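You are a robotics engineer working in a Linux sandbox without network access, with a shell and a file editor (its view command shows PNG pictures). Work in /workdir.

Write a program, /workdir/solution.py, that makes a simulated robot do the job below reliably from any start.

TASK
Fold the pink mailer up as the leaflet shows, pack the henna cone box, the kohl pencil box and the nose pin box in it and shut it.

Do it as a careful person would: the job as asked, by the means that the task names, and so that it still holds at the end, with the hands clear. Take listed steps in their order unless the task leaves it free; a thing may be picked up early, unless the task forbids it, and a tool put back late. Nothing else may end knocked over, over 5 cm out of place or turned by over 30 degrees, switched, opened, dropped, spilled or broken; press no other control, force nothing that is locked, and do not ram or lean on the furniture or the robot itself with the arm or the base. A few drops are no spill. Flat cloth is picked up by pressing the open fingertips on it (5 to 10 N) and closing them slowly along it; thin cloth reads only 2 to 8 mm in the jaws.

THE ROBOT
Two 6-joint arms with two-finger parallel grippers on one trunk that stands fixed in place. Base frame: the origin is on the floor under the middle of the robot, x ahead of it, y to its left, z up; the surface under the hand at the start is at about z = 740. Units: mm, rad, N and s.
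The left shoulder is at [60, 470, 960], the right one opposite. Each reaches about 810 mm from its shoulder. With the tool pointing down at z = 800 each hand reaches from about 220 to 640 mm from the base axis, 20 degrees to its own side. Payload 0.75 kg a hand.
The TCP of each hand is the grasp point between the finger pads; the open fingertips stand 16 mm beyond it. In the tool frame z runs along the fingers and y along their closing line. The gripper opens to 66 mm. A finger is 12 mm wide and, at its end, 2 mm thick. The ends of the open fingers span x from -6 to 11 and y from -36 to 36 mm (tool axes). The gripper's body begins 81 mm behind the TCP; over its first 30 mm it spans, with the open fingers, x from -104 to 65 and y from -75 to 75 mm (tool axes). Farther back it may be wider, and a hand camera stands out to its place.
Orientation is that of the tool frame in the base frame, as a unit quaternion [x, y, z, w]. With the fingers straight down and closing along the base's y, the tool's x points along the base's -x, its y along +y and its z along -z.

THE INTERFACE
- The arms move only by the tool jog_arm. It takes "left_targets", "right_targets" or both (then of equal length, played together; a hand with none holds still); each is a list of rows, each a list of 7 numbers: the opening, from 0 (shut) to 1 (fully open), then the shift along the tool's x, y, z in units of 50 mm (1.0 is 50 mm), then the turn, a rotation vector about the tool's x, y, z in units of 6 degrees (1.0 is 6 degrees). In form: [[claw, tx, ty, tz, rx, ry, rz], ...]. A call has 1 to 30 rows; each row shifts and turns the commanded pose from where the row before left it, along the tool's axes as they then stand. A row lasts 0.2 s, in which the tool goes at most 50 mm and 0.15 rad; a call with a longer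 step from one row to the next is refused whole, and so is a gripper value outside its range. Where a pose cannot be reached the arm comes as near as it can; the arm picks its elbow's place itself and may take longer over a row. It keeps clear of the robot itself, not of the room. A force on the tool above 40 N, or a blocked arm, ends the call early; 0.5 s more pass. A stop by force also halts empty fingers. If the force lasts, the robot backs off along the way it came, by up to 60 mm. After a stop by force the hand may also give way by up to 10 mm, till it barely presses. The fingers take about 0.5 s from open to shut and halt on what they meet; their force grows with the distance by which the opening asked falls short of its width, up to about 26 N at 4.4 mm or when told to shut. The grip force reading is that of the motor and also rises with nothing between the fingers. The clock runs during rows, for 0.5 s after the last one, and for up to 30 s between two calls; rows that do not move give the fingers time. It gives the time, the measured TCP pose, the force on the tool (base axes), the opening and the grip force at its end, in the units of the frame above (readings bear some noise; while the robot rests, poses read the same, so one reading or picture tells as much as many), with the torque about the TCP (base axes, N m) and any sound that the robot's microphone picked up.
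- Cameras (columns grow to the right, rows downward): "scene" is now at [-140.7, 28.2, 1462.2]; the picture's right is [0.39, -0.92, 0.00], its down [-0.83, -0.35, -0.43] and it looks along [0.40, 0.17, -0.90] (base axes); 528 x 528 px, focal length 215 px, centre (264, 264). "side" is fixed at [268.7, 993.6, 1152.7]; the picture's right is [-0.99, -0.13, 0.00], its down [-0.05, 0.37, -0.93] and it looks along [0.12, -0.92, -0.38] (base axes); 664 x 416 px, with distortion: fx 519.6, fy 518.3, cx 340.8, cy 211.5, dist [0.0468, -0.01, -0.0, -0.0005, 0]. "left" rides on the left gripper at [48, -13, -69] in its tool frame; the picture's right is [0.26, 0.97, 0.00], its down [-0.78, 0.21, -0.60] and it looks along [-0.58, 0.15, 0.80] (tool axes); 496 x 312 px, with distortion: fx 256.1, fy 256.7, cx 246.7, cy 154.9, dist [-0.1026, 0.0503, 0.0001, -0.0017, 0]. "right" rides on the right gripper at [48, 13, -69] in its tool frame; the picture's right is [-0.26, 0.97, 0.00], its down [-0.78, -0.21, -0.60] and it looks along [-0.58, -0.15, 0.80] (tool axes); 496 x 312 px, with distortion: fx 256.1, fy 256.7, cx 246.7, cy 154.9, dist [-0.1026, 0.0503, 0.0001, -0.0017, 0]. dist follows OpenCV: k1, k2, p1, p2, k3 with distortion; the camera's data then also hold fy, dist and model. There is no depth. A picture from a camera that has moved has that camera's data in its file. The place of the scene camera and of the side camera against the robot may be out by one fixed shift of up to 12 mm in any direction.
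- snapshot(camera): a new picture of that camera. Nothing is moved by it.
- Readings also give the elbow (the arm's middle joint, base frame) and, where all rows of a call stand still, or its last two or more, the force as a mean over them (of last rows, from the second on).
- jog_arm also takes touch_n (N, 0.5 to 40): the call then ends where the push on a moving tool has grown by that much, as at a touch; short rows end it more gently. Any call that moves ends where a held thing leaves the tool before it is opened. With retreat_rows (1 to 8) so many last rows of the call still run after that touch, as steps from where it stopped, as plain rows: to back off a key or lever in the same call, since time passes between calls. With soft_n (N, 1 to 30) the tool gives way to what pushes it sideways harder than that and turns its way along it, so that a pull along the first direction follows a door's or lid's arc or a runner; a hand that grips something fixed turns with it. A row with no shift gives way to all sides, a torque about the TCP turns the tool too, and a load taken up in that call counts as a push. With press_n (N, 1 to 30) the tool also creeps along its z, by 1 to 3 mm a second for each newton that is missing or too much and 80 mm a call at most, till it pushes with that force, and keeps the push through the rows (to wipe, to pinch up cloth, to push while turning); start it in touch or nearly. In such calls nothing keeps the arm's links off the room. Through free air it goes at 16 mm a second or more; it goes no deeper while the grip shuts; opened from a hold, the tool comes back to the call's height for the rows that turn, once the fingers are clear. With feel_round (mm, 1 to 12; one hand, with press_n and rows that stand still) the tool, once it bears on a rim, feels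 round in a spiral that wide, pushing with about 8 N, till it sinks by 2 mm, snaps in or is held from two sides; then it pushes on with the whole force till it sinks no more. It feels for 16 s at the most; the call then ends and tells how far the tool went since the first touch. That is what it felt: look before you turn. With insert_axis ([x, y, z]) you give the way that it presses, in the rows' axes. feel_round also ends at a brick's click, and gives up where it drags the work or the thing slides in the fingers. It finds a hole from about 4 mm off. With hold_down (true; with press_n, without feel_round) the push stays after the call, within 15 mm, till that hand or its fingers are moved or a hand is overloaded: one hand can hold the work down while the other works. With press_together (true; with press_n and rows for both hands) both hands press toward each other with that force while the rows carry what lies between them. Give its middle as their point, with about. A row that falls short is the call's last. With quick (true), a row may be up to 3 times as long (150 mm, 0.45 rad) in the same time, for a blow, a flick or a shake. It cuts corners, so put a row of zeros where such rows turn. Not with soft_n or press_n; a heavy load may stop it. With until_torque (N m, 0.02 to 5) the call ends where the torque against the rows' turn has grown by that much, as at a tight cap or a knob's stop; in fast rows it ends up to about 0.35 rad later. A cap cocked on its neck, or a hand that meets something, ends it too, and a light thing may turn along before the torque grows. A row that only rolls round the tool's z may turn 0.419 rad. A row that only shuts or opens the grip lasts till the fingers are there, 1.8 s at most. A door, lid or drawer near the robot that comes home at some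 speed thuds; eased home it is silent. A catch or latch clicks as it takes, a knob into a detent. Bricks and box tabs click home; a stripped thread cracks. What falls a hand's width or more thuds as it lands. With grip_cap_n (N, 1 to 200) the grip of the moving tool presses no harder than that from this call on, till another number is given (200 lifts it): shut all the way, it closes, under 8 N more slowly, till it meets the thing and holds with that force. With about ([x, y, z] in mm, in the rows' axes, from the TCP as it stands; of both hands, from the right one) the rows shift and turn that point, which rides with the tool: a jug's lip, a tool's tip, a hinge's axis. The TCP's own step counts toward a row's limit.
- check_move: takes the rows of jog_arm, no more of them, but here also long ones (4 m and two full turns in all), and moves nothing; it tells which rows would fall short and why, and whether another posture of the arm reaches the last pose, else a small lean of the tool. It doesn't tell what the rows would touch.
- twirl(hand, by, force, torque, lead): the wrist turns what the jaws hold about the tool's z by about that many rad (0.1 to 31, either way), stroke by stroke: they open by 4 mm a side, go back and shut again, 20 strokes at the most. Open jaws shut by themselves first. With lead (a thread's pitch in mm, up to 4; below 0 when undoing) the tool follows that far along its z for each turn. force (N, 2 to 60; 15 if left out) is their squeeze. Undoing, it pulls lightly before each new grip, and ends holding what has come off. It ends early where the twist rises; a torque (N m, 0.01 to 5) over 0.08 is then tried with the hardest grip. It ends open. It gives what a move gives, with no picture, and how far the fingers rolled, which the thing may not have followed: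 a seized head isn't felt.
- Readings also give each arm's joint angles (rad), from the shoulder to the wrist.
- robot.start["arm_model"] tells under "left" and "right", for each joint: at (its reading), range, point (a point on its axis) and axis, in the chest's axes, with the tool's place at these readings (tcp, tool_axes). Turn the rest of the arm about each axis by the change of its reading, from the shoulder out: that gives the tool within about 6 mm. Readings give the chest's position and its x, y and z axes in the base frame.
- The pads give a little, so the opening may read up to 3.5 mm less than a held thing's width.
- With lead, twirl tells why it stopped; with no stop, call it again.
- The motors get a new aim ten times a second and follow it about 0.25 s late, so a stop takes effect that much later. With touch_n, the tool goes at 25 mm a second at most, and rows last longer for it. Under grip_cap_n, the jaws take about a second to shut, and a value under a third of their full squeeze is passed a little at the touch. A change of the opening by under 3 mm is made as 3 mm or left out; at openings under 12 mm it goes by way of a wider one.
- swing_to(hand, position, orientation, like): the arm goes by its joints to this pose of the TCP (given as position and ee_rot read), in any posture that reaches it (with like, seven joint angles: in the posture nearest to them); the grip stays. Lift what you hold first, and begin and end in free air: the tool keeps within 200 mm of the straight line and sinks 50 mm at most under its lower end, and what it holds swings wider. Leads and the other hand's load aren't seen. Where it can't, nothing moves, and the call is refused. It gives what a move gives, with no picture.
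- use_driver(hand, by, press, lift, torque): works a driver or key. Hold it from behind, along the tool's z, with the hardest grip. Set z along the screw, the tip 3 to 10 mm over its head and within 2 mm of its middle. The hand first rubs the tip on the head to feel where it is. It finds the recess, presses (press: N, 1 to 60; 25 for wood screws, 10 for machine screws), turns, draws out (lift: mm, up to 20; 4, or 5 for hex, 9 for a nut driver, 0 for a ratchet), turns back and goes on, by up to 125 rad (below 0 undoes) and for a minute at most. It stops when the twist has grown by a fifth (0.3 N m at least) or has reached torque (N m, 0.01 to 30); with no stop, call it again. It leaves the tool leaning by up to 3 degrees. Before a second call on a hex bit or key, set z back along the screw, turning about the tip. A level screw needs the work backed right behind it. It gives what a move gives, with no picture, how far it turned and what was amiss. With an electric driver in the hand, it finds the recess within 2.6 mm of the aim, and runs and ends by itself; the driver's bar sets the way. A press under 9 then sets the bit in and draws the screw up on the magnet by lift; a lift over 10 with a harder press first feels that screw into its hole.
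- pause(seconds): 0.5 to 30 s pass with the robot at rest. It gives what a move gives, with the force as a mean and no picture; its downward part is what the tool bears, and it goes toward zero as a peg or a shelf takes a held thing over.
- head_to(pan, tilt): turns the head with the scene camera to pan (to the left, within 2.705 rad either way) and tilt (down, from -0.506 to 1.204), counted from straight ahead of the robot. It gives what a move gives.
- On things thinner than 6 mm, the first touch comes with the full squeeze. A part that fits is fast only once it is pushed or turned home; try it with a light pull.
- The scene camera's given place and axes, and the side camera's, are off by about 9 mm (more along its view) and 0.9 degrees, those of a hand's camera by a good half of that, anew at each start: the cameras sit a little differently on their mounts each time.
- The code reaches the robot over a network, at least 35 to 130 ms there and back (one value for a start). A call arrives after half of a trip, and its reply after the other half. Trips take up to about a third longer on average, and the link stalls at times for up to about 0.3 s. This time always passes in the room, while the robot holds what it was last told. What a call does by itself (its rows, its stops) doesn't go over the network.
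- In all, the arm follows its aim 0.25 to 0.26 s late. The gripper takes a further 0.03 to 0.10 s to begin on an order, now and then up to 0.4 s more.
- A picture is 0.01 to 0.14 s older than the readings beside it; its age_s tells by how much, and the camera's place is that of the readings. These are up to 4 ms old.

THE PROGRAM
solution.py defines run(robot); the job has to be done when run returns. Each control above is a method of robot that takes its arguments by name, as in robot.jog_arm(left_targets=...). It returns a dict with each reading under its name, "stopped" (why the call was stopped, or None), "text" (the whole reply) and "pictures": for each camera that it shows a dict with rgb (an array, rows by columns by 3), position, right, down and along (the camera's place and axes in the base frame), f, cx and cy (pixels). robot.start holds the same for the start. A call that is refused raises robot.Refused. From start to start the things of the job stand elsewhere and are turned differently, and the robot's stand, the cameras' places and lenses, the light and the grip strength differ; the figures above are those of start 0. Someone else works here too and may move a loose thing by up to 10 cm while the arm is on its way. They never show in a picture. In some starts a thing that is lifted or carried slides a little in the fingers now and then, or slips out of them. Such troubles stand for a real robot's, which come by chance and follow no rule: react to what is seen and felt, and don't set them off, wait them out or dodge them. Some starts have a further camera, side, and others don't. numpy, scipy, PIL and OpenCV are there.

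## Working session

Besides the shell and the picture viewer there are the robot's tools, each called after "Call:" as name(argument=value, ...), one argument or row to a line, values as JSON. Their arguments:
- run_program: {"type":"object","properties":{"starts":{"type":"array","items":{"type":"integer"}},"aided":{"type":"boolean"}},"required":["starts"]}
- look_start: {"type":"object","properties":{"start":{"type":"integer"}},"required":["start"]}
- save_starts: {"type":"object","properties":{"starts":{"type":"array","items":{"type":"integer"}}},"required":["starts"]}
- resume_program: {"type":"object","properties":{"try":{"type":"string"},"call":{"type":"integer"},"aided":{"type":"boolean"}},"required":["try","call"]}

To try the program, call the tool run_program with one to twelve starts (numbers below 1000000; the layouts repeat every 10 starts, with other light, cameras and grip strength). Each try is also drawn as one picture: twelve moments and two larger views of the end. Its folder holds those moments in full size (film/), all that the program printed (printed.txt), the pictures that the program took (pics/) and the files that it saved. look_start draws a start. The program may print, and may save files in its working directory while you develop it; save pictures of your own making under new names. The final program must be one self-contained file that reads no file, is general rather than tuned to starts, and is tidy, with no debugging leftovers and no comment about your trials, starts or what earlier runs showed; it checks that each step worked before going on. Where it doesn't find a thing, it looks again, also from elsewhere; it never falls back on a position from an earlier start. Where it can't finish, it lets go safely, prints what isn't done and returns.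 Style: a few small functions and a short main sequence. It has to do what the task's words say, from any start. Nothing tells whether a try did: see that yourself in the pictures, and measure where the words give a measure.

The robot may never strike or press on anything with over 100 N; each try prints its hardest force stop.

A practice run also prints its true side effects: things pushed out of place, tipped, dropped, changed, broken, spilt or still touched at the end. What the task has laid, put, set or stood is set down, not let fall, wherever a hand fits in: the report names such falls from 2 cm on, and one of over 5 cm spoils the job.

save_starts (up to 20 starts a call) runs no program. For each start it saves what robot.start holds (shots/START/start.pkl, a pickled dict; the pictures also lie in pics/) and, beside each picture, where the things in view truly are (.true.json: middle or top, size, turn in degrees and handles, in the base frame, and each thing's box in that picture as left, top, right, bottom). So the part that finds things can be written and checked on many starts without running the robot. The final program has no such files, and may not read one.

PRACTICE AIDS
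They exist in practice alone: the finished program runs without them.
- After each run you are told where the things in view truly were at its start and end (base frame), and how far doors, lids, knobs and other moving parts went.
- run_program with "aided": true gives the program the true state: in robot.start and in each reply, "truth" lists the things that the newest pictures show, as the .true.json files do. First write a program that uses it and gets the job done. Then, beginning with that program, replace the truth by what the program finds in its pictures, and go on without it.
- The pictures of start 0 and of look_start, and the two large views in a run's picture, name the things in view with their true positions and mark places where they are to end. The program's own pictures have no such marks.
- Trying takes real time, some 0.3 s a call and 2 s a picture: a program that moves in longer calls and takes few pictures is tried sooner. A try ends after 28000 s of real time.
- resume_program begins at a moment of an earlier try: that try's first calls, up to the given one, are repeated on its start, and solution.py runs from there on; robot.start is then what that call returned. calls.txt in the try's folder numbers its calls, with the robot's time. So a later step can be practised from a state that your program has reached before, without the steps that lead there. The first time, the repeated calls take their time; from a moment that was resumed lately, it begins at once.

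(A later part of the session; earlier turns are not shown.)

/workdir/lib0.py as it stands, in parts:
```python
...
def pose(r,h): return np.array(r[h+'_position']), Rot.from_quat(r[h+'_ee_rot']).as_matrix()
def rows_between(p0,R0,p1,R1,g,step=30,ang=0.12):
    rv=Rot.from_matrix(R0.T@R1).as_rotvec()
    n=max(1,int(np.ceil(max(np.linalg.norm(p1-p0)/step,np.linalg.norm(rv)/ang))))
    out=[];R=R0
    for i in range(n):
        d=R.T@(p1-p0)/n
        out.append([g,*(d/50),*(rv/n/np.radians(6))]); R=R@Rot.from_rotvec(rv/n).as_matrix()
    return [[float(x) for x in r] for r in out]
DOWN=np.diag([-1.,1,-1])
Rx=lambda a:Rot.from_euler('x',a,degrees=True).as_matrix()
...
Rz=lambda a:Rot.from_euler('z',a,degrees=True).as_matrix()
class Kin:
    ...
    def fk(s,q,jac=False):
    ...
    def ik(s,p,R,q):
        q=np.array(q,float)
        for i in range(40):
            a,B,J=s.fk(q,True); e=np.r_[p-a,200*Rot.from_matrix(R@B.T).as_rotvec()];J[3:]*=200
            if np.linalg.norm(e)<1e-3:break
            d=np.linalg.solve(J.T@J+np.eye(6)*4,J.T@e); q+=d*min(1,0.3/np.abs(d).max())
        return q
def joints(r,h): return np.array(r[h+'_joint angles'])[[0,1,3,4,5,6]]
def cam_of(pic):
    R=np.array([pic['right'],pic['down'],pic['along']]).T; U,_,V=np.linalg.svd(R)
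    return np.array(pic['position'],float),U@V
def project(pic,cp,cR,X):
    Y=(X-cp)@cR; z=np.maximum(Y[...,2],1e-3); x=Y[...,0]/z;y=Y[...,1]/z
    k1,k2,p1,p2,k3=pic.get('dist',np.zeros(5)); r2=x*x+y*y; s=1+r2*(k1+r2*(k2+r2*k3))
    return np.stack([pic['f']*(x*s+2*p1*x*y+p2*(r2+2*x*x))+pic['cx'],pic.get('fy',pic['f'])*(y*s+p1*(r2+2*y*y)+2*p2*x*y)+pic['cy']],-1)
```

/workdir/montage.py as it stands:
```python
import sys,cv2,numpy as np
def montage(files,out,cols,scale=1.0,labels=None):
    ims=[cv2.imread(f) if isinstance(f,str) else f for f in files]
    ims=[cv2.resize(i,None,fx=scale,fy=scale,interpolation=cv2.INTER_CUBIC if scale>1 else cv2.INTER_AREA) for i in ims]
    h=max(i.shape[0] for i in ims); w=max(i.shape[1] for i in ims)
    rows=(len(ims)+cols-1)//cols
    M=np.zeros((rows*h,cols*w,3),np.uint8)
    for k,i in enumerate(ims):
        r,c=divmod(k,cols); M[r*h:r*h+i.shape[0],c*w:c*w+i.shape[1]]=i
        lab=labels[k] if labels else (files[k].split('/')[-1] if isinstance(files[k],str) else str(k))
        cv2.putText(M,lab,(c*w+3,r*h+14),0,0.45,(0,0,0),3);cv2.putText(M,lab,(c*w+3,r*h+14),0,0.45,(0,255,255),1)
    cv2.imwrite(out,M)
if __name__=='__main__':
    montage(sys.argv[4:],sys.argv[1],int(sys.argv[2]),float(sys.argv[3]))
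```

View /workdir/v/a.png

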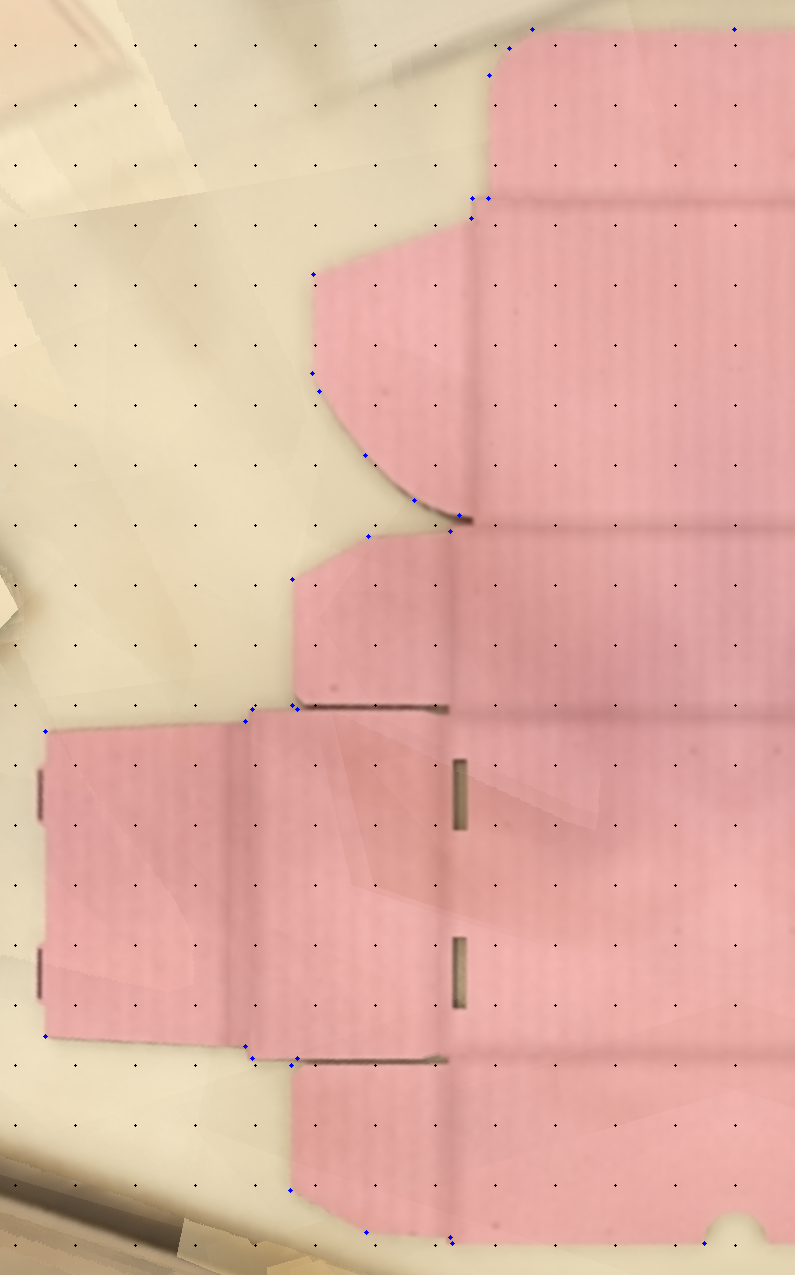

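```bash
cd /workdir; python3 - <<'E'
from lib0 import *
from scipy.optimize import least_squares
S,L0=pickle.load(open('runs/003_start0/log.pkl','rb'))
K={h:Kin(S['arm_model'][h]) for h in('left','right')}
V,cams=pickle.load(open('ba.pkl','rb'))
B=Rz(18.6);C=np.array([353.6,168,740])
np.set_printoptions(precision=0)
prev={h:joints(S,h) for h in K}; j=0
for e in L0:
    h=e['h'];q=joints(e['r'],h); d=q-prev[h];prev[h]=q
    if 'pic' not in e: continue
    c=cams[j];j+=1
    cp,cR=cam_of(e['pic']);p,R=pose(e['r'],h)
    mp,mR=R.T@(cp-p),R.T@cR
    if j in(1,2,21): print(np.round(mp*10),np.round(mR*1000).ravel())
    Rt=B@c[1]@mR.T; pt=B@c[0]+C-Rt@mp
    q0=K[h].ik(p,R,q);qt=K[h].ik(pt,Rt,q)
    print(j-1,h[0],'q',np.degrees(q),'move',d*1000,'true-read mrad',(qt-q0)*1000,'tcp',pt-p)
E
```

```text
[ 479. -130. -693.] [ 257. -777. -574.  966.  207.  153.    0. -594.  804.]
0 l q [ 33.  25.  69.  28. 107.  56.] move [ 356.  409. -326.  478.  269.  747.] true-read mrad [-15.  -8.  20.  42. -14. -12.] tcp [-1. -1.  2.]
[ 476. -123. -694.] [ 255. -776. -576.  967.  204.  154.   -2. -597.  802.]
1 l q [ 28.  34.  53.  27. 115.  54.] move [ -85.  167. -277.   -2.  141.  -23.] true-read mrad [-14.  -7.  23.  44. -16. -12.] tcp [-0. -1.  1.]
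2 l q [ 24.  48.  41.  25. 116.  49.] move [ -80.  233. -219.  -33.   25.  -86.] true-read mrad [-17. -19.  42.  43. -24. -20.] tcp [-1.  1.  2.]
3 l q [ 25.  21. 103.  23.  85.  36.] move [  15. -470. 1079.  -44. -543. -228.] true-read mrad [ -7.  -5.  12.  41. -19.   2.] tcp [-0. -5.  1.]
4 l q [ 31.  16. 114.  26.  77.  38.] move [ 112.  -77.  199.   58. -150.   26.] true-read mrad [ -9.   1.   8.  41. -15.   5.] tcp [ 1. -5. -0.]
5 l q [17. 33. 83. 19. 93. 32.] move [-250.  288. -532. -119.  283. -105.] true-read mrad [ -8.  -8.  20.  41. -22.  -1.] tcp [-1. -5. -0.]
6 l q [ 15.  53.  46.  20. 110.  36.] move [ -24.  349. -650.    4.  295.   77.] true-read mrad [-16. -12.  36.  45. -26. -14.] tcp [-1. -1. -1.]
7 l q [39. 29. 93. 29. 81. 48.] move [ 417. -412.  819.  160. -505.  203.] true-read mrad [-10.  -3.  11.  41. -16.   2.] tcp [ 0. -4.  1.]
8 l q [35. 33. 89. 28. 81. 44.] move [-66.  72. -72. -21.  -2. -60.] true-read mrad [ -9.  -8.  19.  43. -22.   0.] tcp [-1. -4.  1.]
9 l q [39. 25. 90. 13. 75. 54.] move [  71. -150.   20. -251.  -94.  168.] true-read mrad [-12.   1.  10.  44. -15.   3.] tcp [-1. -3. -2.]
10 l q [46. 20. 96. -0. 65. 65.] move [ 107.  -86.  108. -234. -173.  185.] true-read mrad [-14.   6.   5.  42.  -8.   6.] tcp [-2. -1. -4.]
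11 l q [ 46.  28. 102.  -0.  50.  65.] move [   2.  136.   97.   -3. -274.    1.] true-read mrad [-15.   2.  11.  35. -16.   9.] tcp [-0.  2. -3.]
12 l q [ 46.  25. 101.  -0.  57.  65.] move [ -2. -55. -17.  -2. 121.   0.] true-read mrad [-13.   7.   7.  38. -14.  11.] tcp [-1. -0. -4.]
13 l q [ 39.  11. 121.  -0.  49.  58.] move [-122. -238.  351.    0. -128. -122.] true-read mrad [-11.   7.   3.  36. -13.  11.] tcp [-1. -2. -3.]
14 l q [ 48.   6. 127.  -0.  47.  67.] move [159. -78. 110.   0. -33. 161.] true-read mrad [-11.   4.   9.  36. -14.  12.] tcp [-2. -0. -3.]
15 l q [43. 28. 87.  5. 79. 21.] move [ -79.  370. -709.   96.  555. -801.] true-read mrad [-14. -12.  31.  43. -33.  -1.] tcp [-3. -0. -3.]
16 l q [ 39.  21. 101.  17.  59.  88.] move [ -77. -122.  253.  209. -356. 1174.] true-read mrad [-14.   9.  -2.  44.  -2.  -0.] tcp [ 1. -2. -1.]
17 l q [ 41.  15. 109.  13.  46. 132.] move [  42.  -93.  140.  -73. -228.  763.] true-read mrad [-16.  12.  -5.  48.   2.  -5.] tcp [ 1. -1. -2.]
18 l q [ 32.   3. 131.  40.  29.  18.] move [ -160.  -222.   387.   480.  -295. -1988.] true-read mrad [-12.   6.   0.  36. -19.  16.] tcp [ 6.  1. -0.]
19 l q [ 21.   7. 145. 111.  45. -61.] move [ -198.    75.   241.  1239.   288. -1386.] true-read mrad [-11.   0.  -3.  54. -24.   0.] tcp [12.  6.  1.]
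[ 486.  136. -700.] [-256. -777. -574.  967. -205. -153.    1. -595.  804.]
20 r q [ 50.  59.  17.  11. 116.  41.] move [  233.   989. -1432.   178.   653.    77.] true-read mrad [-28.  11. -23.  24.  33. -59.] tcp [  6. -10.   2.]
21 r q [ 50.  62.  13.  11. 118.  42.] move [  0.  37. -78.   3.  38.   9.] true-read mrad [-28. -11.  24.  23.  12. -63.] tcp [  6. -10.   1.]
22 r q [59. 33. 74. 11. 87. 44.] move [ 147. -506. 1066.    7. -541.   41.] true-read mrad [-26.  -0.  -0.  17.  22. -55.] tcp [ 6. -7.  2.]
23 r q [60. 32. 82. -7. 61. 51.] move [  24.   -4.  152. -324. -469.  114.] true-read mrad [-25.  -4.   2.  24.  23. -56.] tcp [ 4. -9.  0.]
24 r q [64. 32. 69. -7. 74. 53.] move [  69.    2. -232.    0.  236.   37.] true-read mrad [-27.  -5.   6.  26.  18. -58.] tcp [ 6. -9.  0.]
```

```bash
cd /workdir; python3 - <<'E'
from lib0 import *
from montage import montage
S,L=pickle.load(open('runs/003_start0/log.pkl','rb'))
pics=[e['pic'] for e in L if 'pic' in e]
g=lambda a:(255*(np.clip(a/110.,0,1))**0.8).astype(np.uint8)[:,:,::-1]
a=g(np.median([p['rgb'] for p in pics[:18]],axis=0))
b=g(cv2.imread('runs/002_start0/pics/022_left.png')[:,:,::-1].astype(float))
o=[e['other']['rgb'] for e in L if 'other' in e]
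cr=[cv2.resize(g(x.astype(float))[95:200,170:310],None,fx=3.5,fy=3.5,interpolation=cv2.INTER_CUBIC) for x in o]
top=np.hstack([cv2.resize(x,(980,616),interpolation=cv2.INTER_CUBIC) for x in (a,b)])
cv2.imwrite('v/a.png',np.vstack([top,np.hstack(cr)]))
E
```

```text
(no output)
```

View /workdir/v/a.png

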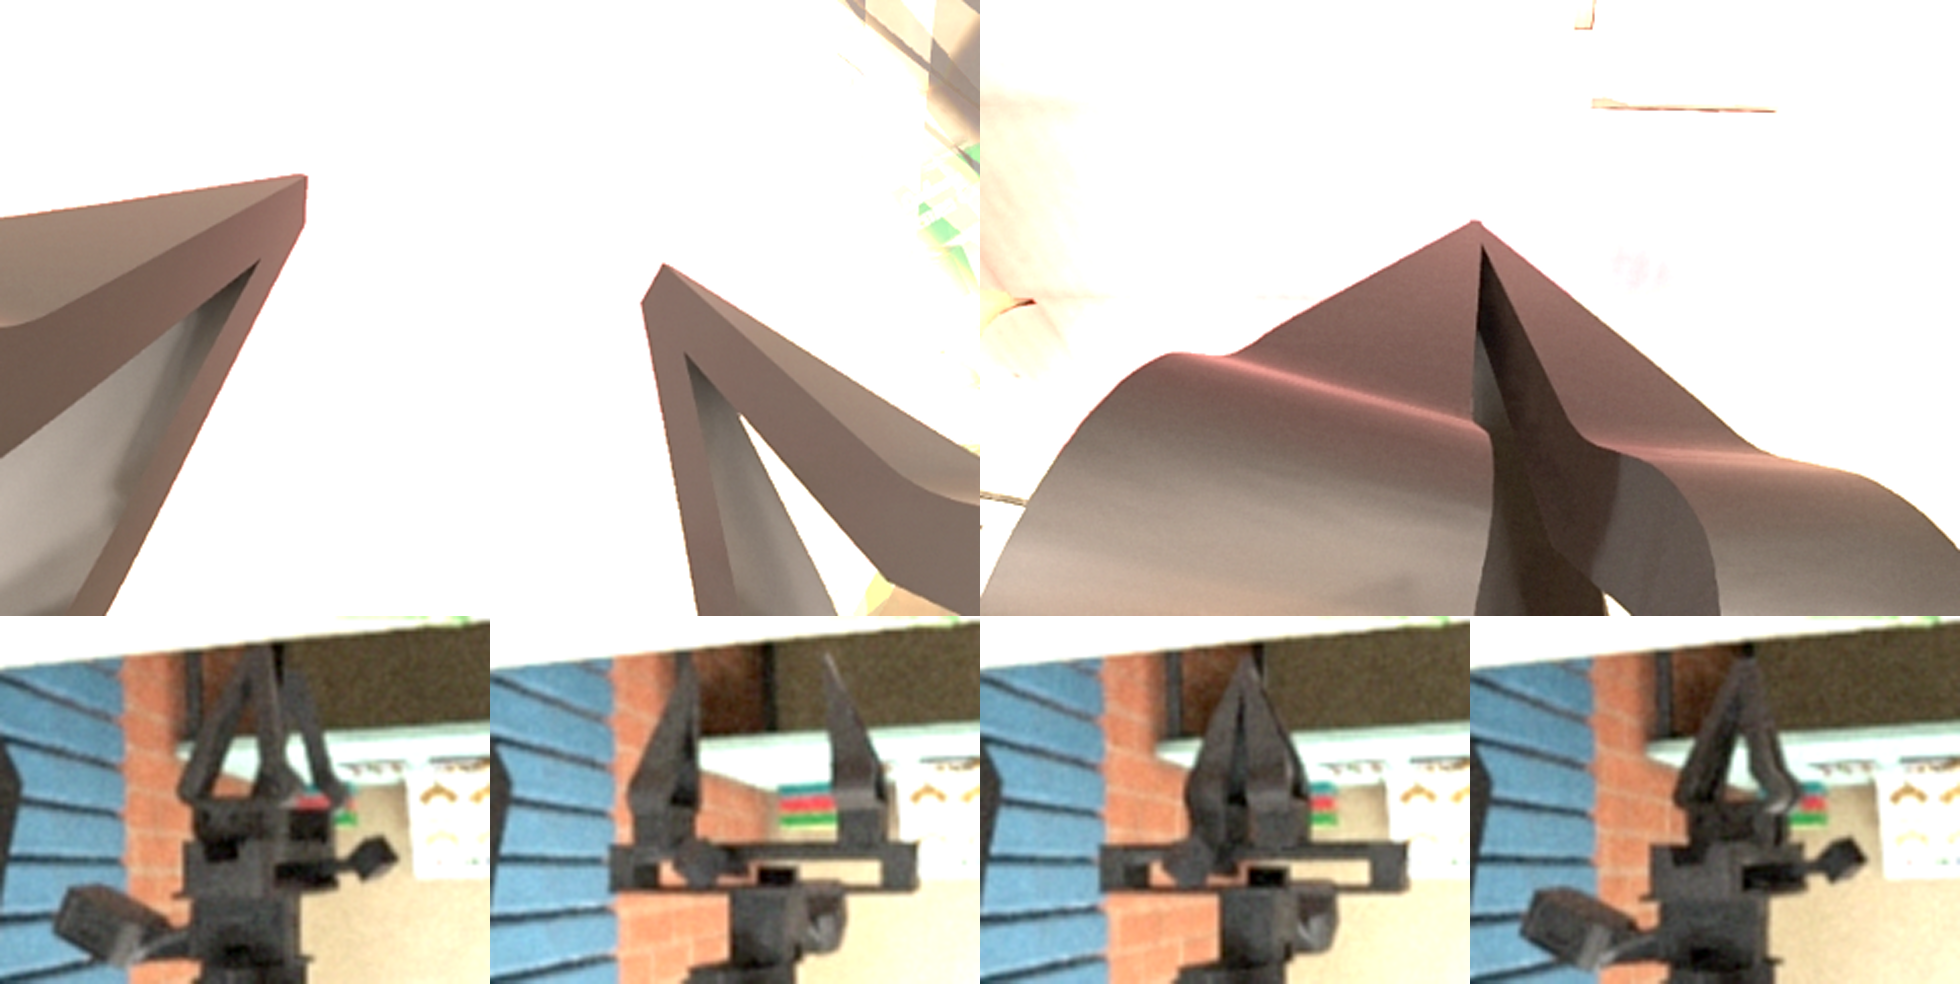

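```bash
cd /workdir; cat > fing.py <<'E'
from lib0 import *
from scipy.ndimage import map_coordinates
from scipy.optimize import least_squares
def unproj(pic,px):
    K=np.array([[pic['f'],0,pic['cx']],[0,pic['fy'],pic['cy']],[0,0,1]])
    u=cv2.undistortPointsIter(np.array(px,float).reshape(-1,1,2),K,np.array(pic['dist']),None,None,(3,50,1e-9)).reshape(-1,2)
    return np.c_[u,np.ones(len(u))]
if __name__=='__main__':
  from montage import montage
  ims=[]
  for s in range(20):
    S=pickle.load(open(f'shots/{s}/start.pkl','rb'))
    for h in('left','right'):
        pic=S['pictures'][h]; p,R=pose(S,h);cp,cR=cam_of(pic)
        if s<6: print(s,h,R.T@(cp-p),(R.T@cR)[:,2],pic['f'],pic['cx'],pic['cy'],pic['dist'],pic['rgb'].shape,S[h+'_finger_gap'])
        im=pic['rgb'][:,:,::-1].copy()
        X=np.array([[x,y,16] for x in(-4,8) for y in(-33,33)])@R.T+p
        for a in project(pic,cp,cR,X): cv2.circle(im,(int(a[0]),int(a[1])),2,(0,255,0),-1)
        if s<10: ims.append(im)
  montage(ims,'v/a.png',5,0.7)
E
python3 fing.py
```

```text
0 left [ 47.9  -12.16 -69.45] [-0.58  0.15  0.8 ] 256.1 246.7 154.9 [-0.1   0.05  0.   -0.    0.  ] (312, 496, 3) 65.9
0 right [ 48.63  13.41 -70.11] [-0.58 -0.15  0.8 ] 256.1 246.7 154.9 [-0.1   0.05  0.   -0.    0.  ] (312, 496, 3) 65.9
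1 left [ 47.83 -12.14 -69.22] [-0.58  0.15  0.8 ] 256.1 246.7 154.9 [-0.1   0.05  0.   -0.    0.  ] (312, 496, 3) 66.1
1 right [ 48.42  13.44 -70.12] [-0.58 -0.15  0.8 ] 256.1 246.7 154.9 [-0.1   0.05  0.   -0.    0.  ] (312, 496, 3) 66.1
2 left [ 47.83 -12.24 -69.52] [-0.58  0.15  0.8 ] 256.1 246.7 154.9 [-0.1   0.05  0.   -0.    0.  ] (312, 496, 3) 65.9
2 right [ 48.62  13.6  -70.05] [-0.58 -0.15  0.8 ] 256.1 246.7 154.9 [-0.1   0.05  0.   -0.    0.  ] (312, 496, 3) 65.9
3 left [ 47.81 -12.03 -69.09] [-0.58  0.15  0.8 ] 256.1 246.7 154.9 [-0.1   0.05  0.   -0.    0.  ] (312, 496, 3) 65.9
3 right [ 48.47  13.64 -69.83] [-0.58 -0.15  0.8 ] 256.1 246.7 154.9 [-0.1   0.05  0.   -0.    0.  ] (312, 496, 3) 65.9
4 left [ 47.62 -12.17 -69.37] [-0.58  0.15  0.8 ] 256.1 246.7 154.9 [-0.1   0.05  0.   -0.    0.  ] (312, 496, 3) 65.9
4 right [ 48.45  13.47 -70.2 ] [-0.58 -0.16  0.8 ] 256.1 246.7 154.9 [-0.1   0.05  0.   -0.    0.  ] (312, 496, 3) 65.9
5 left [ 48.14 -12.18 -69.4 ] [-0.58  0.15  0.8 ] 256.1 246.7 154.9 [-0.1   0.05  0.   -0.    0.  ] (312, 496, 3) 66.0
5 right [ 48.81  13.22 -70.1 ] [-0.58 -0.15  0.8 ] 256.1 246.7 154.9 [-0.1   0.05  0.   -0.    0.  ] (312, 496, 3) 66.0
```

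View /workdir/v/a.png

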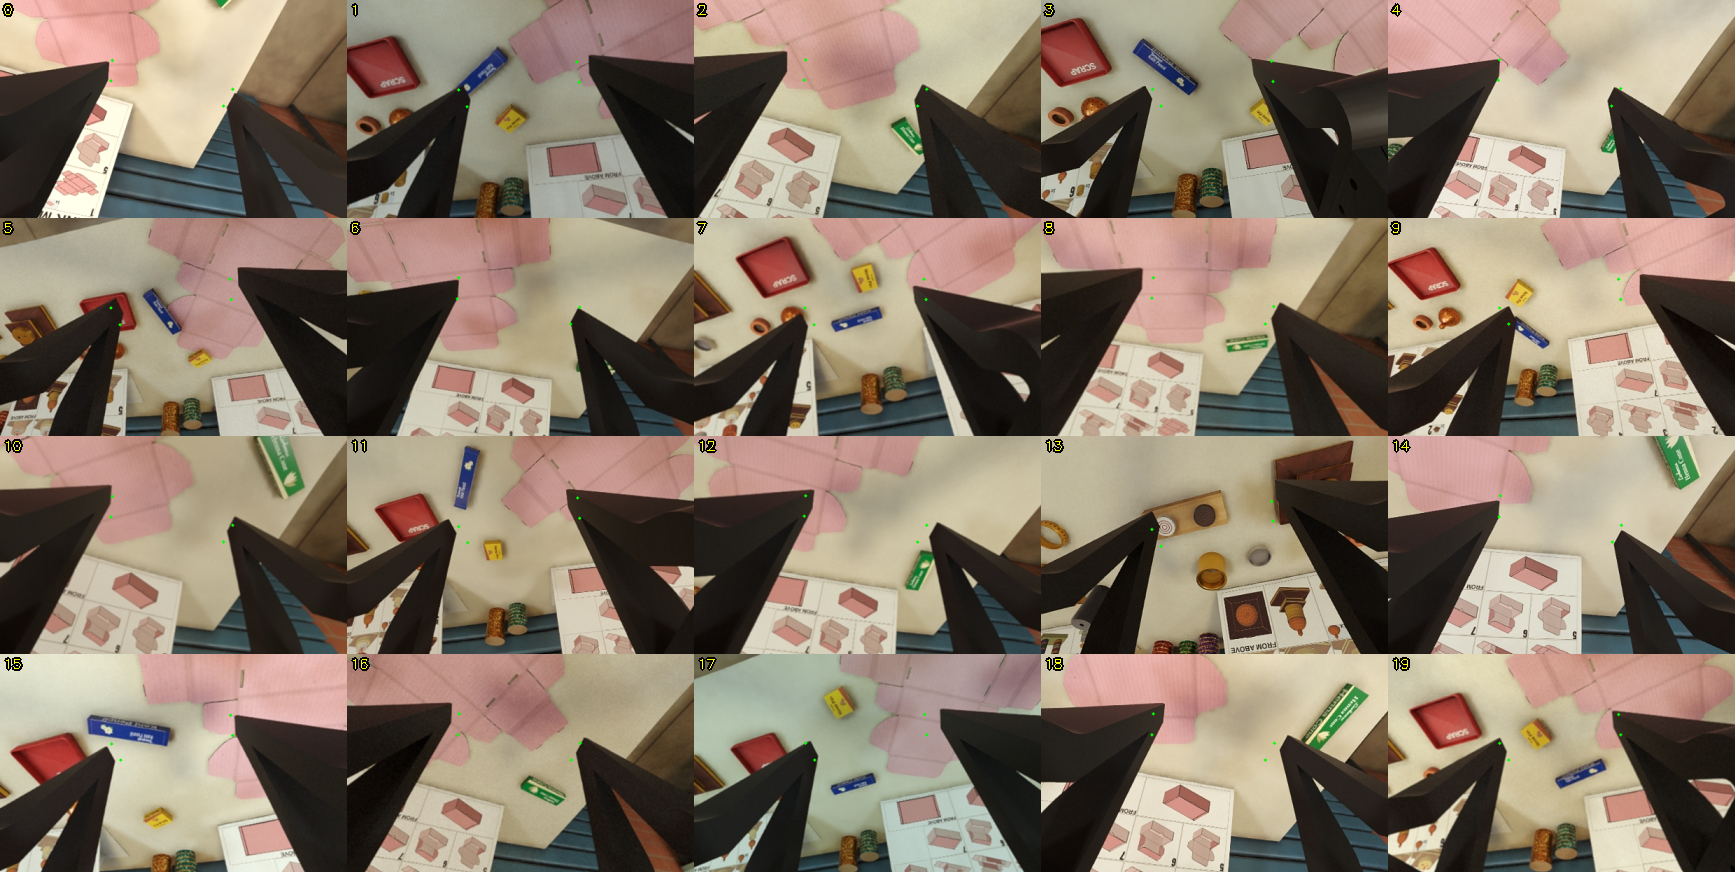

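```bash
cd /workdir; cat > fing2.py <<'E'
from lib0 import *
from scipy.ndimage import map_coordinates
from scipy.optimize import least_squares
from montage import montage
import itertools
G0=np.array([-3,7.5,16,0.7,0.33,0.05,0.33,0.36,0.0])  # x0,x1,zt,t,a_far,b,a_near,c,dg
def edges(G,gap):
    x0,x1,zt,t,af,b,an,c,dg=G; g=gap/2+dg; P=[];T=[];Q=[]
    for s in(1,-1):
        for d in np.linspace(3,38,12):
            P+=[(x0-af*d,s*(g+b*d),zt-d),(x1+an*d,s*(g+t+c*d),zt-d)];T+=[(-af,s*b,-1),(an,s*c,-1)];Q+=[(3,0,0),(0,-3*s,0)]
        for x in np.linspace(x0+2,x1-2,6): P+=[(x,s*g,zt)];T+=[(1,0,0)];Q+=[(0,0,-3)]
    return np.array(P),np.array(T),np.array(Q)
def mv(cp,cR,x): return cp+x[:3],Rot.from_rotvec(x[3:]/200).as_matrix()@cR
def normals(pic,c,G,gap):
    P,T,Q=edges(G,gap);a=project(pic,*c,P);t=project(pic,*c,P+T*.5)-a;n=np.c_[t[:,1],-t[:,0]];n/=np.linalg.norm(n,axis=1)[:,None]
    n*=-np.sign((n*(project(pic,*c,P+Q)-a)).sum(1))[:,None];return a,n
def meas(pic,c,G,gap,rng):
    a,n=normals(pic,c,G,gap);br=pic['rgb'].astype(np.float32).mean(2)
    ts=np.arange(-rng-1.5,rng+1.51,0.25);Q=a[:,None]+ts[:,None]*n[:,None]
    b=map_coordinates(br,[Q[...,1]-.5,Q[...,0]-.5],order=1,mode='nearest')
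    g=(b[:,12:]-b[:,:-12])*(b[:,:-12]<90);k=g.argmax(1);gm=g.max(1)
    w=np.clip(g-0.6*gm[:,None],0,None)*(np.abs(np.arange(g.shape[1])-k[:,None])<10);t=(w*ts[6:-6]).sum(1)/(w.sum(1)+1e-9)
    return gm>40,a+t[:,None]*n,n
def coarse(pic,c,G,gap):
    br=cv2.GaussianBlur(np.clip(pic['rgb'].astype(np.float32).mean(2),50,100),(0,0),2);a,n=normals(pic,c,G,gap);P=edges(G,gap)[0]
    D=np.array(list(itertools.product(np.arange(-12,12.1,1.5),repeat=3)))
    A=project(pic,c[0]+D[:,None],c[1],P[None]);f=lambda Q:map_coordinates(br,[Q[...,1],Q[...,0]],order=0,mode='nearest')
    return c[0]+D[(f(A+4*n)-f(A-4*n)).sum(1).argmax()],c[1]
if __name__=='__main__':
    D=[]
    for s in range(20):
        S=pickle.load(open(f'shots/{s}/start.pkl','rb'))
        for h in('left','right'):
            pic=S['pictures'][h]; p,R=pose(S,h);cp,cR=cam_of(pic);c=(R.T@(cp-p),R.T@cR);D.append([pic,c,S[h+'_finger_gap']])
    G=G0.copy();X=np.array([np.r_[coarse(pic,c,G,gap)[0]-c[0],0,0,0] for pic,c,gap in D])
    for rng in(10,8,5,3,2):
        M=[meas(pic,mv(*c,x),G,gap,rng) for (pic,c,gap),x in zip(D,X)]
        def f(y):
            g=y[:9];out=[[(g[2]-16)*30,g[8]*30]]
            for (pic,c,gap),x,(ok,m,n) in zip(D,y[9:].reshape(-1,6),M):
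                out+=[((project(pic,*mv(*c,x),edges(g,gap)[0])-m)*n).sum(1)[ok],x[:3]/3*0.15,x[3:]/1.2*0.15]
            return np.concatenate(out)
        y=least_squares(f,np.r_[G,X.ravel()],loss='soft_l1',f_scale=0.4,max_nfev=7,x_scale='jac').x;G=y[:9];X=y[9:].reshape(-1,6)
        print(np.round(G,3).tolist(),np.median(np.abs(f(y))))
    print(X[::2].mean(0),X[::2].std(0),X[1::2].mean(0),X[1::2].std(0));print(X[:6]);print(np.abs(X).max(0))
    ims=[]
    for (pic,c,gap),x in list(zip(D,X))[:4]:
        im=cv2.resize(pic['rgb'][:,:,::-1],None,fx=2,fy=2)
        for a in project(pic,*mv(*c,x),edges(G,gap)[0]): cv2.circle(im,(int(2*a[0]),int(2*a[1])),1,(0,255,0),-1)
        ims.append(im[100:500])
    montage(ims,'v/a.png',2,0.8)
E
time python3 fing2.py
```

```text
[-2.585, 7.449, 16.121, 1.228, 0.296, 0.068, 0.272, 0.21, -0.141] 0.48081100405703925
[-2.608, 7.459, 16.261, 1.575, 0.297, 0.068, 0.273, 0.236, -0.183] 0.36453652575389817
[-2.584, 7.431, 16.258, 1.588, 0.297, 0.068, 0.272, 0.238, -0.199] 0.29327077772301746
[-2.348, 7.299, 16.199, 1.865, 0.301, 0.071, 0.259, 0.275, -0.262] 0.17405764795261303
[-2.379, 7.299, 16.046, 1.872, 0.303, 0.071, 0.256, 0.285, -0.25] 0.13462049974767204
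[-1.9   0.23  1.37  1.22 -0.83 -0.59] [3.77 4.07 4.83 0.94 0.71 0.95] [-0.93 -1.22 -2.48 -0.6  -0.68  0.54] [3.63 4.3  5.38 0.78 0.65 1.39]
[[-0.61  1.03  5.01  1.64 -1.8  -0.22]
 [-3.45 -4.69  3.34  1.29 -1.11 -0.24]
 [-4.77  7.28  7.43  0.3  -1.71  0.62]
 [ 0.93  8.59 -9.59 -0.6  -1.28  1.04]
 [ 1.96  1.36 -4.59  0.08 -0.43  0.14]
 [-1.47 -7.6  -9.74  0.49 -1.22 -2.67]]
[9.41 8.79 9.95 3.83 2.25 3.05]
real	0m34.140s
user	0m37.230s
sys	0m0.487s
```

View /workdir/v/a.png

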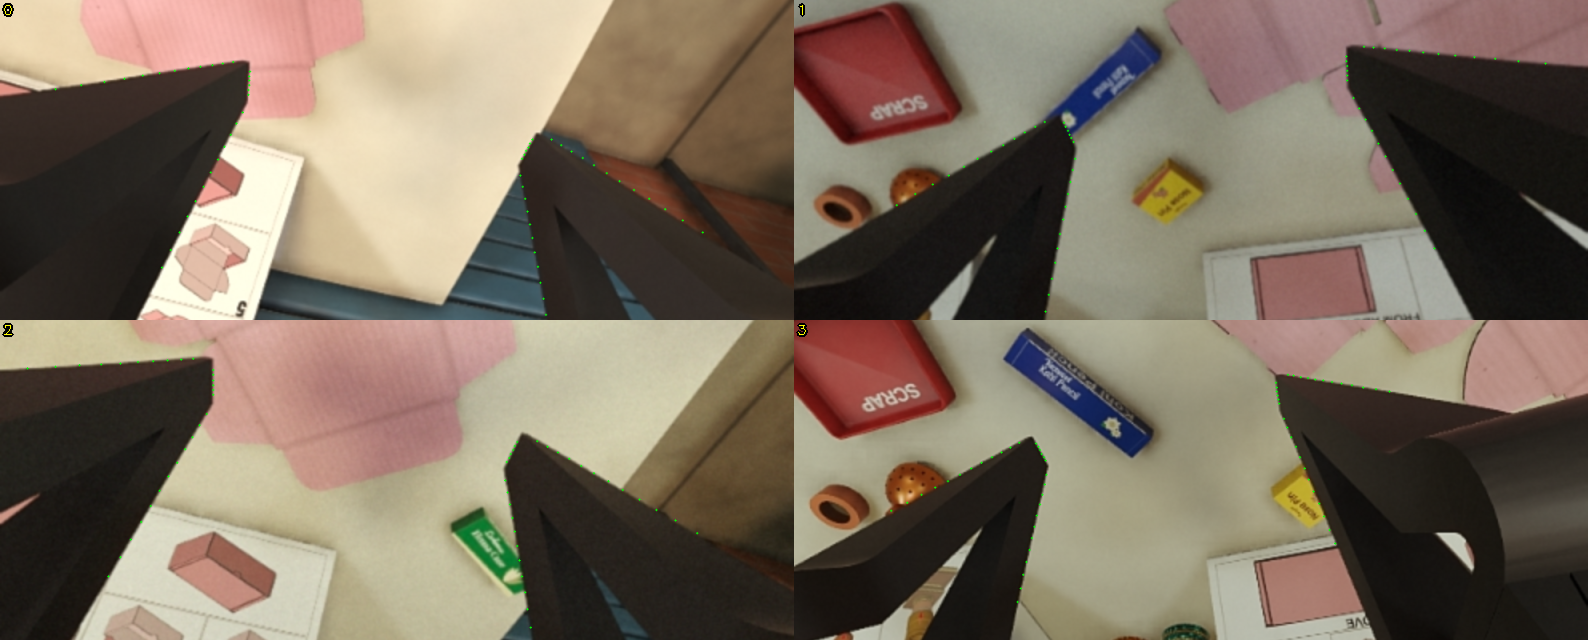

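```bash
cd /workdir; cat > fing3.py <<'E'
from fing2 import *
from scipy.sparse import lil_matrix
D=[]
for s in range(20):
    S=pickle.load(open(f'shots/{s}/start.pkl','rb'))
    for h in('left','right'):
        pic=S['pictures'][h]; p,R=pose(S,h);cp,cR=cam_of(pic);c=(R.T@(cp-p),R.T@cR);D.append([pic,c,S[h+'_finger_gap']])
G=np.array([-2.4,7.4,16,0.6,0.3,0.07,0.26,0.33,0.]);X=np.array([np.r_[coarse(pic,c,G,gap)[0]-c[0],0,0,0] for pic,c,gap in D])
def res(G,x,d,m):
    pic,c,gap=d;ok,mm,n=m
    return ((project(pic,*mv(*c,x),edges(G,gap)[0])-mm)*n).sum(1)*ok
for rng in(10,10,8,8,6,5,4,3,3,2,2,2):
    M=[meas(pic,mv(*c,x),G,gap,rng) for (pic,c,gap),x in zip(D,X)]
    for it in range(3):
        N=9+6*len(D);H=np.zeros((N,N));b=np.zeros(N);RR=[]
        for j,(d,m) in enumerate(zip(D,M)):
            r=res(G,X[j],d,m);RR.append(np.where(m[0],r,np.nan))
            J=np.array([(res(G+e[:9],X[j]+e[9:],d,m)-r)/1e-4 for e in np.eye(15)*1e-4]).T
            w=1/(1+(r/(rng/5))**2)/0.3**2;ix=np.r_[np.arange(9),9+6*j+np.arange(6)]
            H[np.ix_(ix,ix)]+=J.T@(J*w[:,None]);b[ix]-=J.T@(w*r)
        pw=np.r_[0,0,1e4,0,0,0,0,0,1e4,np.tile(np.r_[[1/16]*3,[1/1.2]*3],len(D))];y=np.r_[G,X.ravel()];y0=np.zeros(N);y0[2]=16
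        y+=np.linalg.solve(H+np.diag(pw+1e-6),b-pw*(y-y0));G=y[:9];X=y[9:].reshape(-1,6)
print(np.round(G,3).tolist(),np.nanmedian(np.abs(RR)));print(np.nanmedian(RR,0));print(X.mean(0),X.std(0));print(X[:4])
E
time python3 fing3.py
```

```text
[-0.876, 8.707, 16.0, 2.708, 0.358, 0.098, 0.208, 0.416, -0.001] 0.06843654505040557
[-0.03  0.02 -0.02  0.    0.01 -0.02  0.03  0.    0.    0.03  0.    0.02 -0.    0.   -0.01  0.02  0.02  0.02 -0.01  0.05  0.04  0.02 -0.01 -0.02 -0.02 -0.04 -0.01 -0.02 -0.01  0.03 -0.01 -0.    0.
 -0.02  0.01  0.01  0.   -0.04  0.01 -0.02  0.01 -0.03  0.01  0.03  0.    0.06 -0.01  0.01 -0.01  0.02  0.01 -0.02  0.    0.   -0.06 -0.   -0.01  0.01  0.05  0.04]
[ 0.   -0.57 -0.66 -0.08 -0.03 -0.21] [4.05 4.12 5.38 0.76 0.92 0.89]
[[  1.16  -0.58   4.85  -1.24  -1.61  -1.45]
 [ -1.77  -4.98   2.5    0.97  -0.65  -1.2 ]
 [ -3.27   6.74   6.72  -0.64  -1.     0.25]
 [  3.05   8.51 -10.45  -0.37  -1.14  -0.63]]
real	0m7.918s
user	0m7.589s
sys	0m0.395s
```

```bash
cd /workdir; cat > cal1.py <<'E'
from fing2 import *
S,L0=pickle.load(open('runs/003_start0/log.pkl','rb'))
K={h:Kin(S['arm_model'][h]) for h in('left','right')}
V,cams=pickle.load(open('ba.pkl','rb'))
B=Rz(18.6);C=np.array([353.6,168,740])
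G=np.array([-0.876, 8.707, 16.0, 2.708, 0.358, 0.098, 0.208, 0.416, -0.001])
L=[e for e in L0 if 'pic' in e]
h='left';L=L[:20];cams=cams[:20]
ms=[]
for e in L:
    cp,cR=cam_of(e['pic']);p,R=pose(e['r'],h);ms.append((R.T@(cp-p),R.T@cR))
print(np.std([m[0] for m in ms],0))
c=(np.mean([m[0] for m in ms],0),Rot.from_matrix([m[1] for m in ms]).mean().as_matrix());print(c[0],np.round(c[1],4).tolist())
for k in (8,11):
  pic=L[k]['pic'];x=np.r_[coarse(pic,c,G,65.9)[0]-c[0],0,0,0]
  for rng in(8,4,2,2):
    ok,m,n=meas(pic,mv(*c,x),G,65.9,rng)
    x=least_squares(lambda x:np.r_[((project(pic,*mv(*c,x),edges(G,65.9)[0])-m)*n).sum(1)[ok]/.3,x[:3]/4.5,x[3:]/1.1],x,loss='soft_l1').x
  print(x)
mp,mR=mv(*c,x)
TP=[]
for e,c in zip(L,cams):
    Rt=B@c[1]@mR.T; pt=B@c[0]+C-Rt@mp;p,R=pose(e['r'],h);TP.append((pt,Rt))
    print(pt-p,'tool-frame',R.T@(pt-p),np.degrees(Rot.from_matrix(R.T@Rt).as_rotvec()))
def grav(q):
    p,R,J=K[h].fk(q,True);w=p-R[:,2]*120
    t=J[:3].T@[0,0,-1]+J[3:].T@np.cross(w-p,[0,0,-1]);return t/300
def model(x,e,mode):
    q=joints(e['r'],h);p0,R0=K[h].fk(q);pr,Rr=pose(e['r'],h);dq=x[:6]/200
    if mode>=2: dq=dq+x[16:22]/200*grav(q)
    if mode>=3: dq=dq+x[22:28]/200*np.sign(K[h].ik(e['p'],e['R'],q)-q-[0,-.01,0,.007,0,0])
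    p,R=K[h].fk(q+dq);p=p+pr-p0;R=R@R0.T@Rr
    if mode>=1: p=p+R@x[10:13];R=R@Rot.from_rotvec(x[13:16]/200).as_matrix()
    Y=Rz(x[9]/5);return Y@(p-C)+C+x[6:9],Y@R
for mode in range(4):
    def f(x):
        o=[]
        for e,(pt,Rt) in zip(L,TP):
            p,R=model(x,e,mode);o.append(np.r_[p-pt,Rot.from_matrix(R@Rt.T).as_rotvec()*100])
        return np.r_[np.ravel(o),x[:6]*.05,x[6:10]*.5,x[10:]*.1]
    s=least_squares(f,np.zeros(28));r=s.fun[:120].reshape(-1,6);print(mode,r.std(0),np.abs(r).max(0));print('   ',s.x)
E
python3 cal1.py
```

```text
[0.4  0.33 0.33]
[ 47.77 -12.21 -69.09] [[0.2559, -0.7761, -0.5763], [0.9667, 0.2055, 0.1525], [0.0001, -0.5962, 0.8029]]
[ 1.23 -1.07  4.57 -1.81 -1.35 -2.21]
[ 1.2  -1.1   4.5  -1.82 -1.23 -2.29]
[ 2.46 -0.64  4.78] tool-frame [ 0.94 -1.38 -5.15] [2.6  2.32 0.92]
[2.9  0.06 3.84] tool-frame [-0.08 -0.88 -4.73] [2.45 2.23 1.35]
[2.22 1.45 3.43] tool-frame [-0.16  0.65 -4.29] [2.79 2.11 1.56]
[ 2.05 -3.81  3.13] tool-frame [ 1.31 -4.2  -3.03] [ 3.    1.12 -0.15]
[ 2.8  -4.36  3.02] tool-frame [ 0.79 -4.96 -3.27] [ 2.83  1.36 -0.77]
[ 2.73 -3.21  2.38] tool-frame [ 0.1  -3.92 -2.83] [3.04 1.05 0.21]
[2.44 0.15 1.74] tool-frame [-0.95 -0.64 -2.78] [3.2  1.76 1.21]
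[ 2.9  -3.17  3.84] tool-frame [ 0.88 -3.81 -4.23] [ 2.85  1.62 -0.56]
[ 2.67 -2.5   3.88] tool-frame [ 0.8  -3.21 -4.18] [ 3.08  1.49 -0.49]
[ 0.91 -2.16  2.37] tool-frame [ 0.5  -2.27 -2.38] [ 2.25  2.08 -0.95]
[-0.66 -1.05  0.44] tool-frame [ 0.97 -0.76 -0.46] [ 1.42  2.35 -1.4 ]
[0.38 1.86 0.53] tool-frame [-0.97  1.63 -0.53] [ 1.33  1.68 -1.99]
[-0.14 -0.01  0.1 ] tool-frame [ 0.14  0.04 -0.1 ] [ 1.4   2.03 -1.93]
[-0.19 -0.7   0.93] tool-frame [ 0.41 -0.59 -0.94] [ 1.42  1.59 -2.05]
[-1.58 -0.06  0.92] tool-frame [ 1.52  0.47 -0.91] [ 1.13  1.71 -2.  ]
[-0.88 -1.15  0.58] tool-frame [ 0.55 -1.38 -0.47] [ 3.31  0.53 -0.66]
[ 2.11 -0.42  2.48] tool-frame [-0.09 -1.96 -2.63] [ 0.56  2.36 -1.6 ]
[1.45 0.73 1.58] tool-frame [-0.1  -1.53 -1.67] [-0.91  1.44 -2.  ]
[6.26 3.73 3.37] tool-frame [-7.12 -0.36 -3.7 ] [ 1.59 -0.53 -2.69]
[11.91  9.5   2.47] tool-frame [-14.38   0.75  -5.56] [ 0.66 -2.93 -2.01]
0 [0.47 0.55 0.32 0.36 0.29 0.19] [0.88 1.38 0.84 0.66 0.61 0.34]
    [-3.98  0.79  0.03 10.68 -1.84 -3.39 -0.97  1.65  1.75 -0.65  0.    0.    0.    0.    0.    0.    0.    0.    0.    0.    0.    0.    0.    0.    0.    0.    0.    0.  ]
1 [0.4  0.53 0.28 0.3  0.31 0.2 ] [0.9  1.19 0.76 0.61 0.67 0.36]
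    [-3.91  0.86  0.06 11.05 -1.48 -2.92 -0.94  1.45  1.78 -0.48 -0.65  0.1  -0.21  0.05 -0.9   0.66  0.    0.    0.    0.    0.    0.    0.    0.    0.    0.    0.    0.  ]
2 [0.37 0.5  0.27 0.3  0.31 0.23] [0.66 1.08 0.48 0.62 0.55 0.48]
    [-4.   -0.89  1.37 11.4  -1.55 -2.95 -0.52  1.06  0.87 -0.52 -0.7   0.26 -0.37 -0.22 -1.08  0.72 -0.    0.82 -1.06  0.65 -2.32  0.    0.    0.    0.    0.    0.    0.  ]
3 [0.37 0.49 0.27 0.3  0.3  0.23] [0.66 1.06 0.5  0.66 0.55 0.51]
    [-4.01 -0.98  1.68 11.41 -1.45 -2.97 -0.41  0.93  0.82 -0.51 -0.76  0.24 -0.35 -0.18 -1.14  0.71 -0.    0.8  -1.28  0.53 -1.88  0.    0.07  0.01 -0.06 -0.1   0.04 -0.01]
```

```bash
cd /workdir; cat > solution.py <<'E'
import sys; sys.path.insert(0,'/workdir')
from lib0 import *
def run(robot):
    r=robot.start; K={h:Kin(r['arm_model'][h]) for h in('left','right')}
    cmd={h:K[h].fk(K[h].at) for h in K}; LOG=[]
    def go(T,step=30):
        rows={h:rows_between(*cmd[h],*T[h],1.,step) for h in K}; n=max(map(len,rows.values()))
        for h in K: rows[h]+=[[1.,0,0,0,0,0,0]]*(n-len(rows[h])); cmd[h]=T[h]
        for i in range(0,n,30): r=robot.jog_arm(**{h+'_targets':rows[h][i:i+30] for h in K})
        if 'reach' in r['text']: print([l for l in r['text'].split('\n') if 'reach' in l])
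        return r
    for x,y,z,roll in((330,130,830,0),(330,130,830,45),(500,200,830,30)):
        T={h:(np.array([x,s*y,z]),Rx(-s*roll)@DOWN) for h,s in(('left',1),('right',-1))}
        r=go(T); q0={h:K[h].ik(*T[h],joints(r,h)) for h in K}
        for a in [-70,-50,-30,-20,-10,0,10,20,30,50,70,60,50,40,30,20,10,0,-2,-4,-6,-8,-10]:
            qc={h:q0[h]+a/1000*np.array([1,1,-1,1,1,1]) for h in K}
            r=go({h:K[h].fk(qc[h]) for h in K})
            LOG.append({h:(qc[h],joints(r,h),r[h+'_wrist_force'],r[h+'_wrist_torque']) for h in K})
    pickle.dump(LOG,open('log.pkl','wb'))
E
```

```text
(no output)
```

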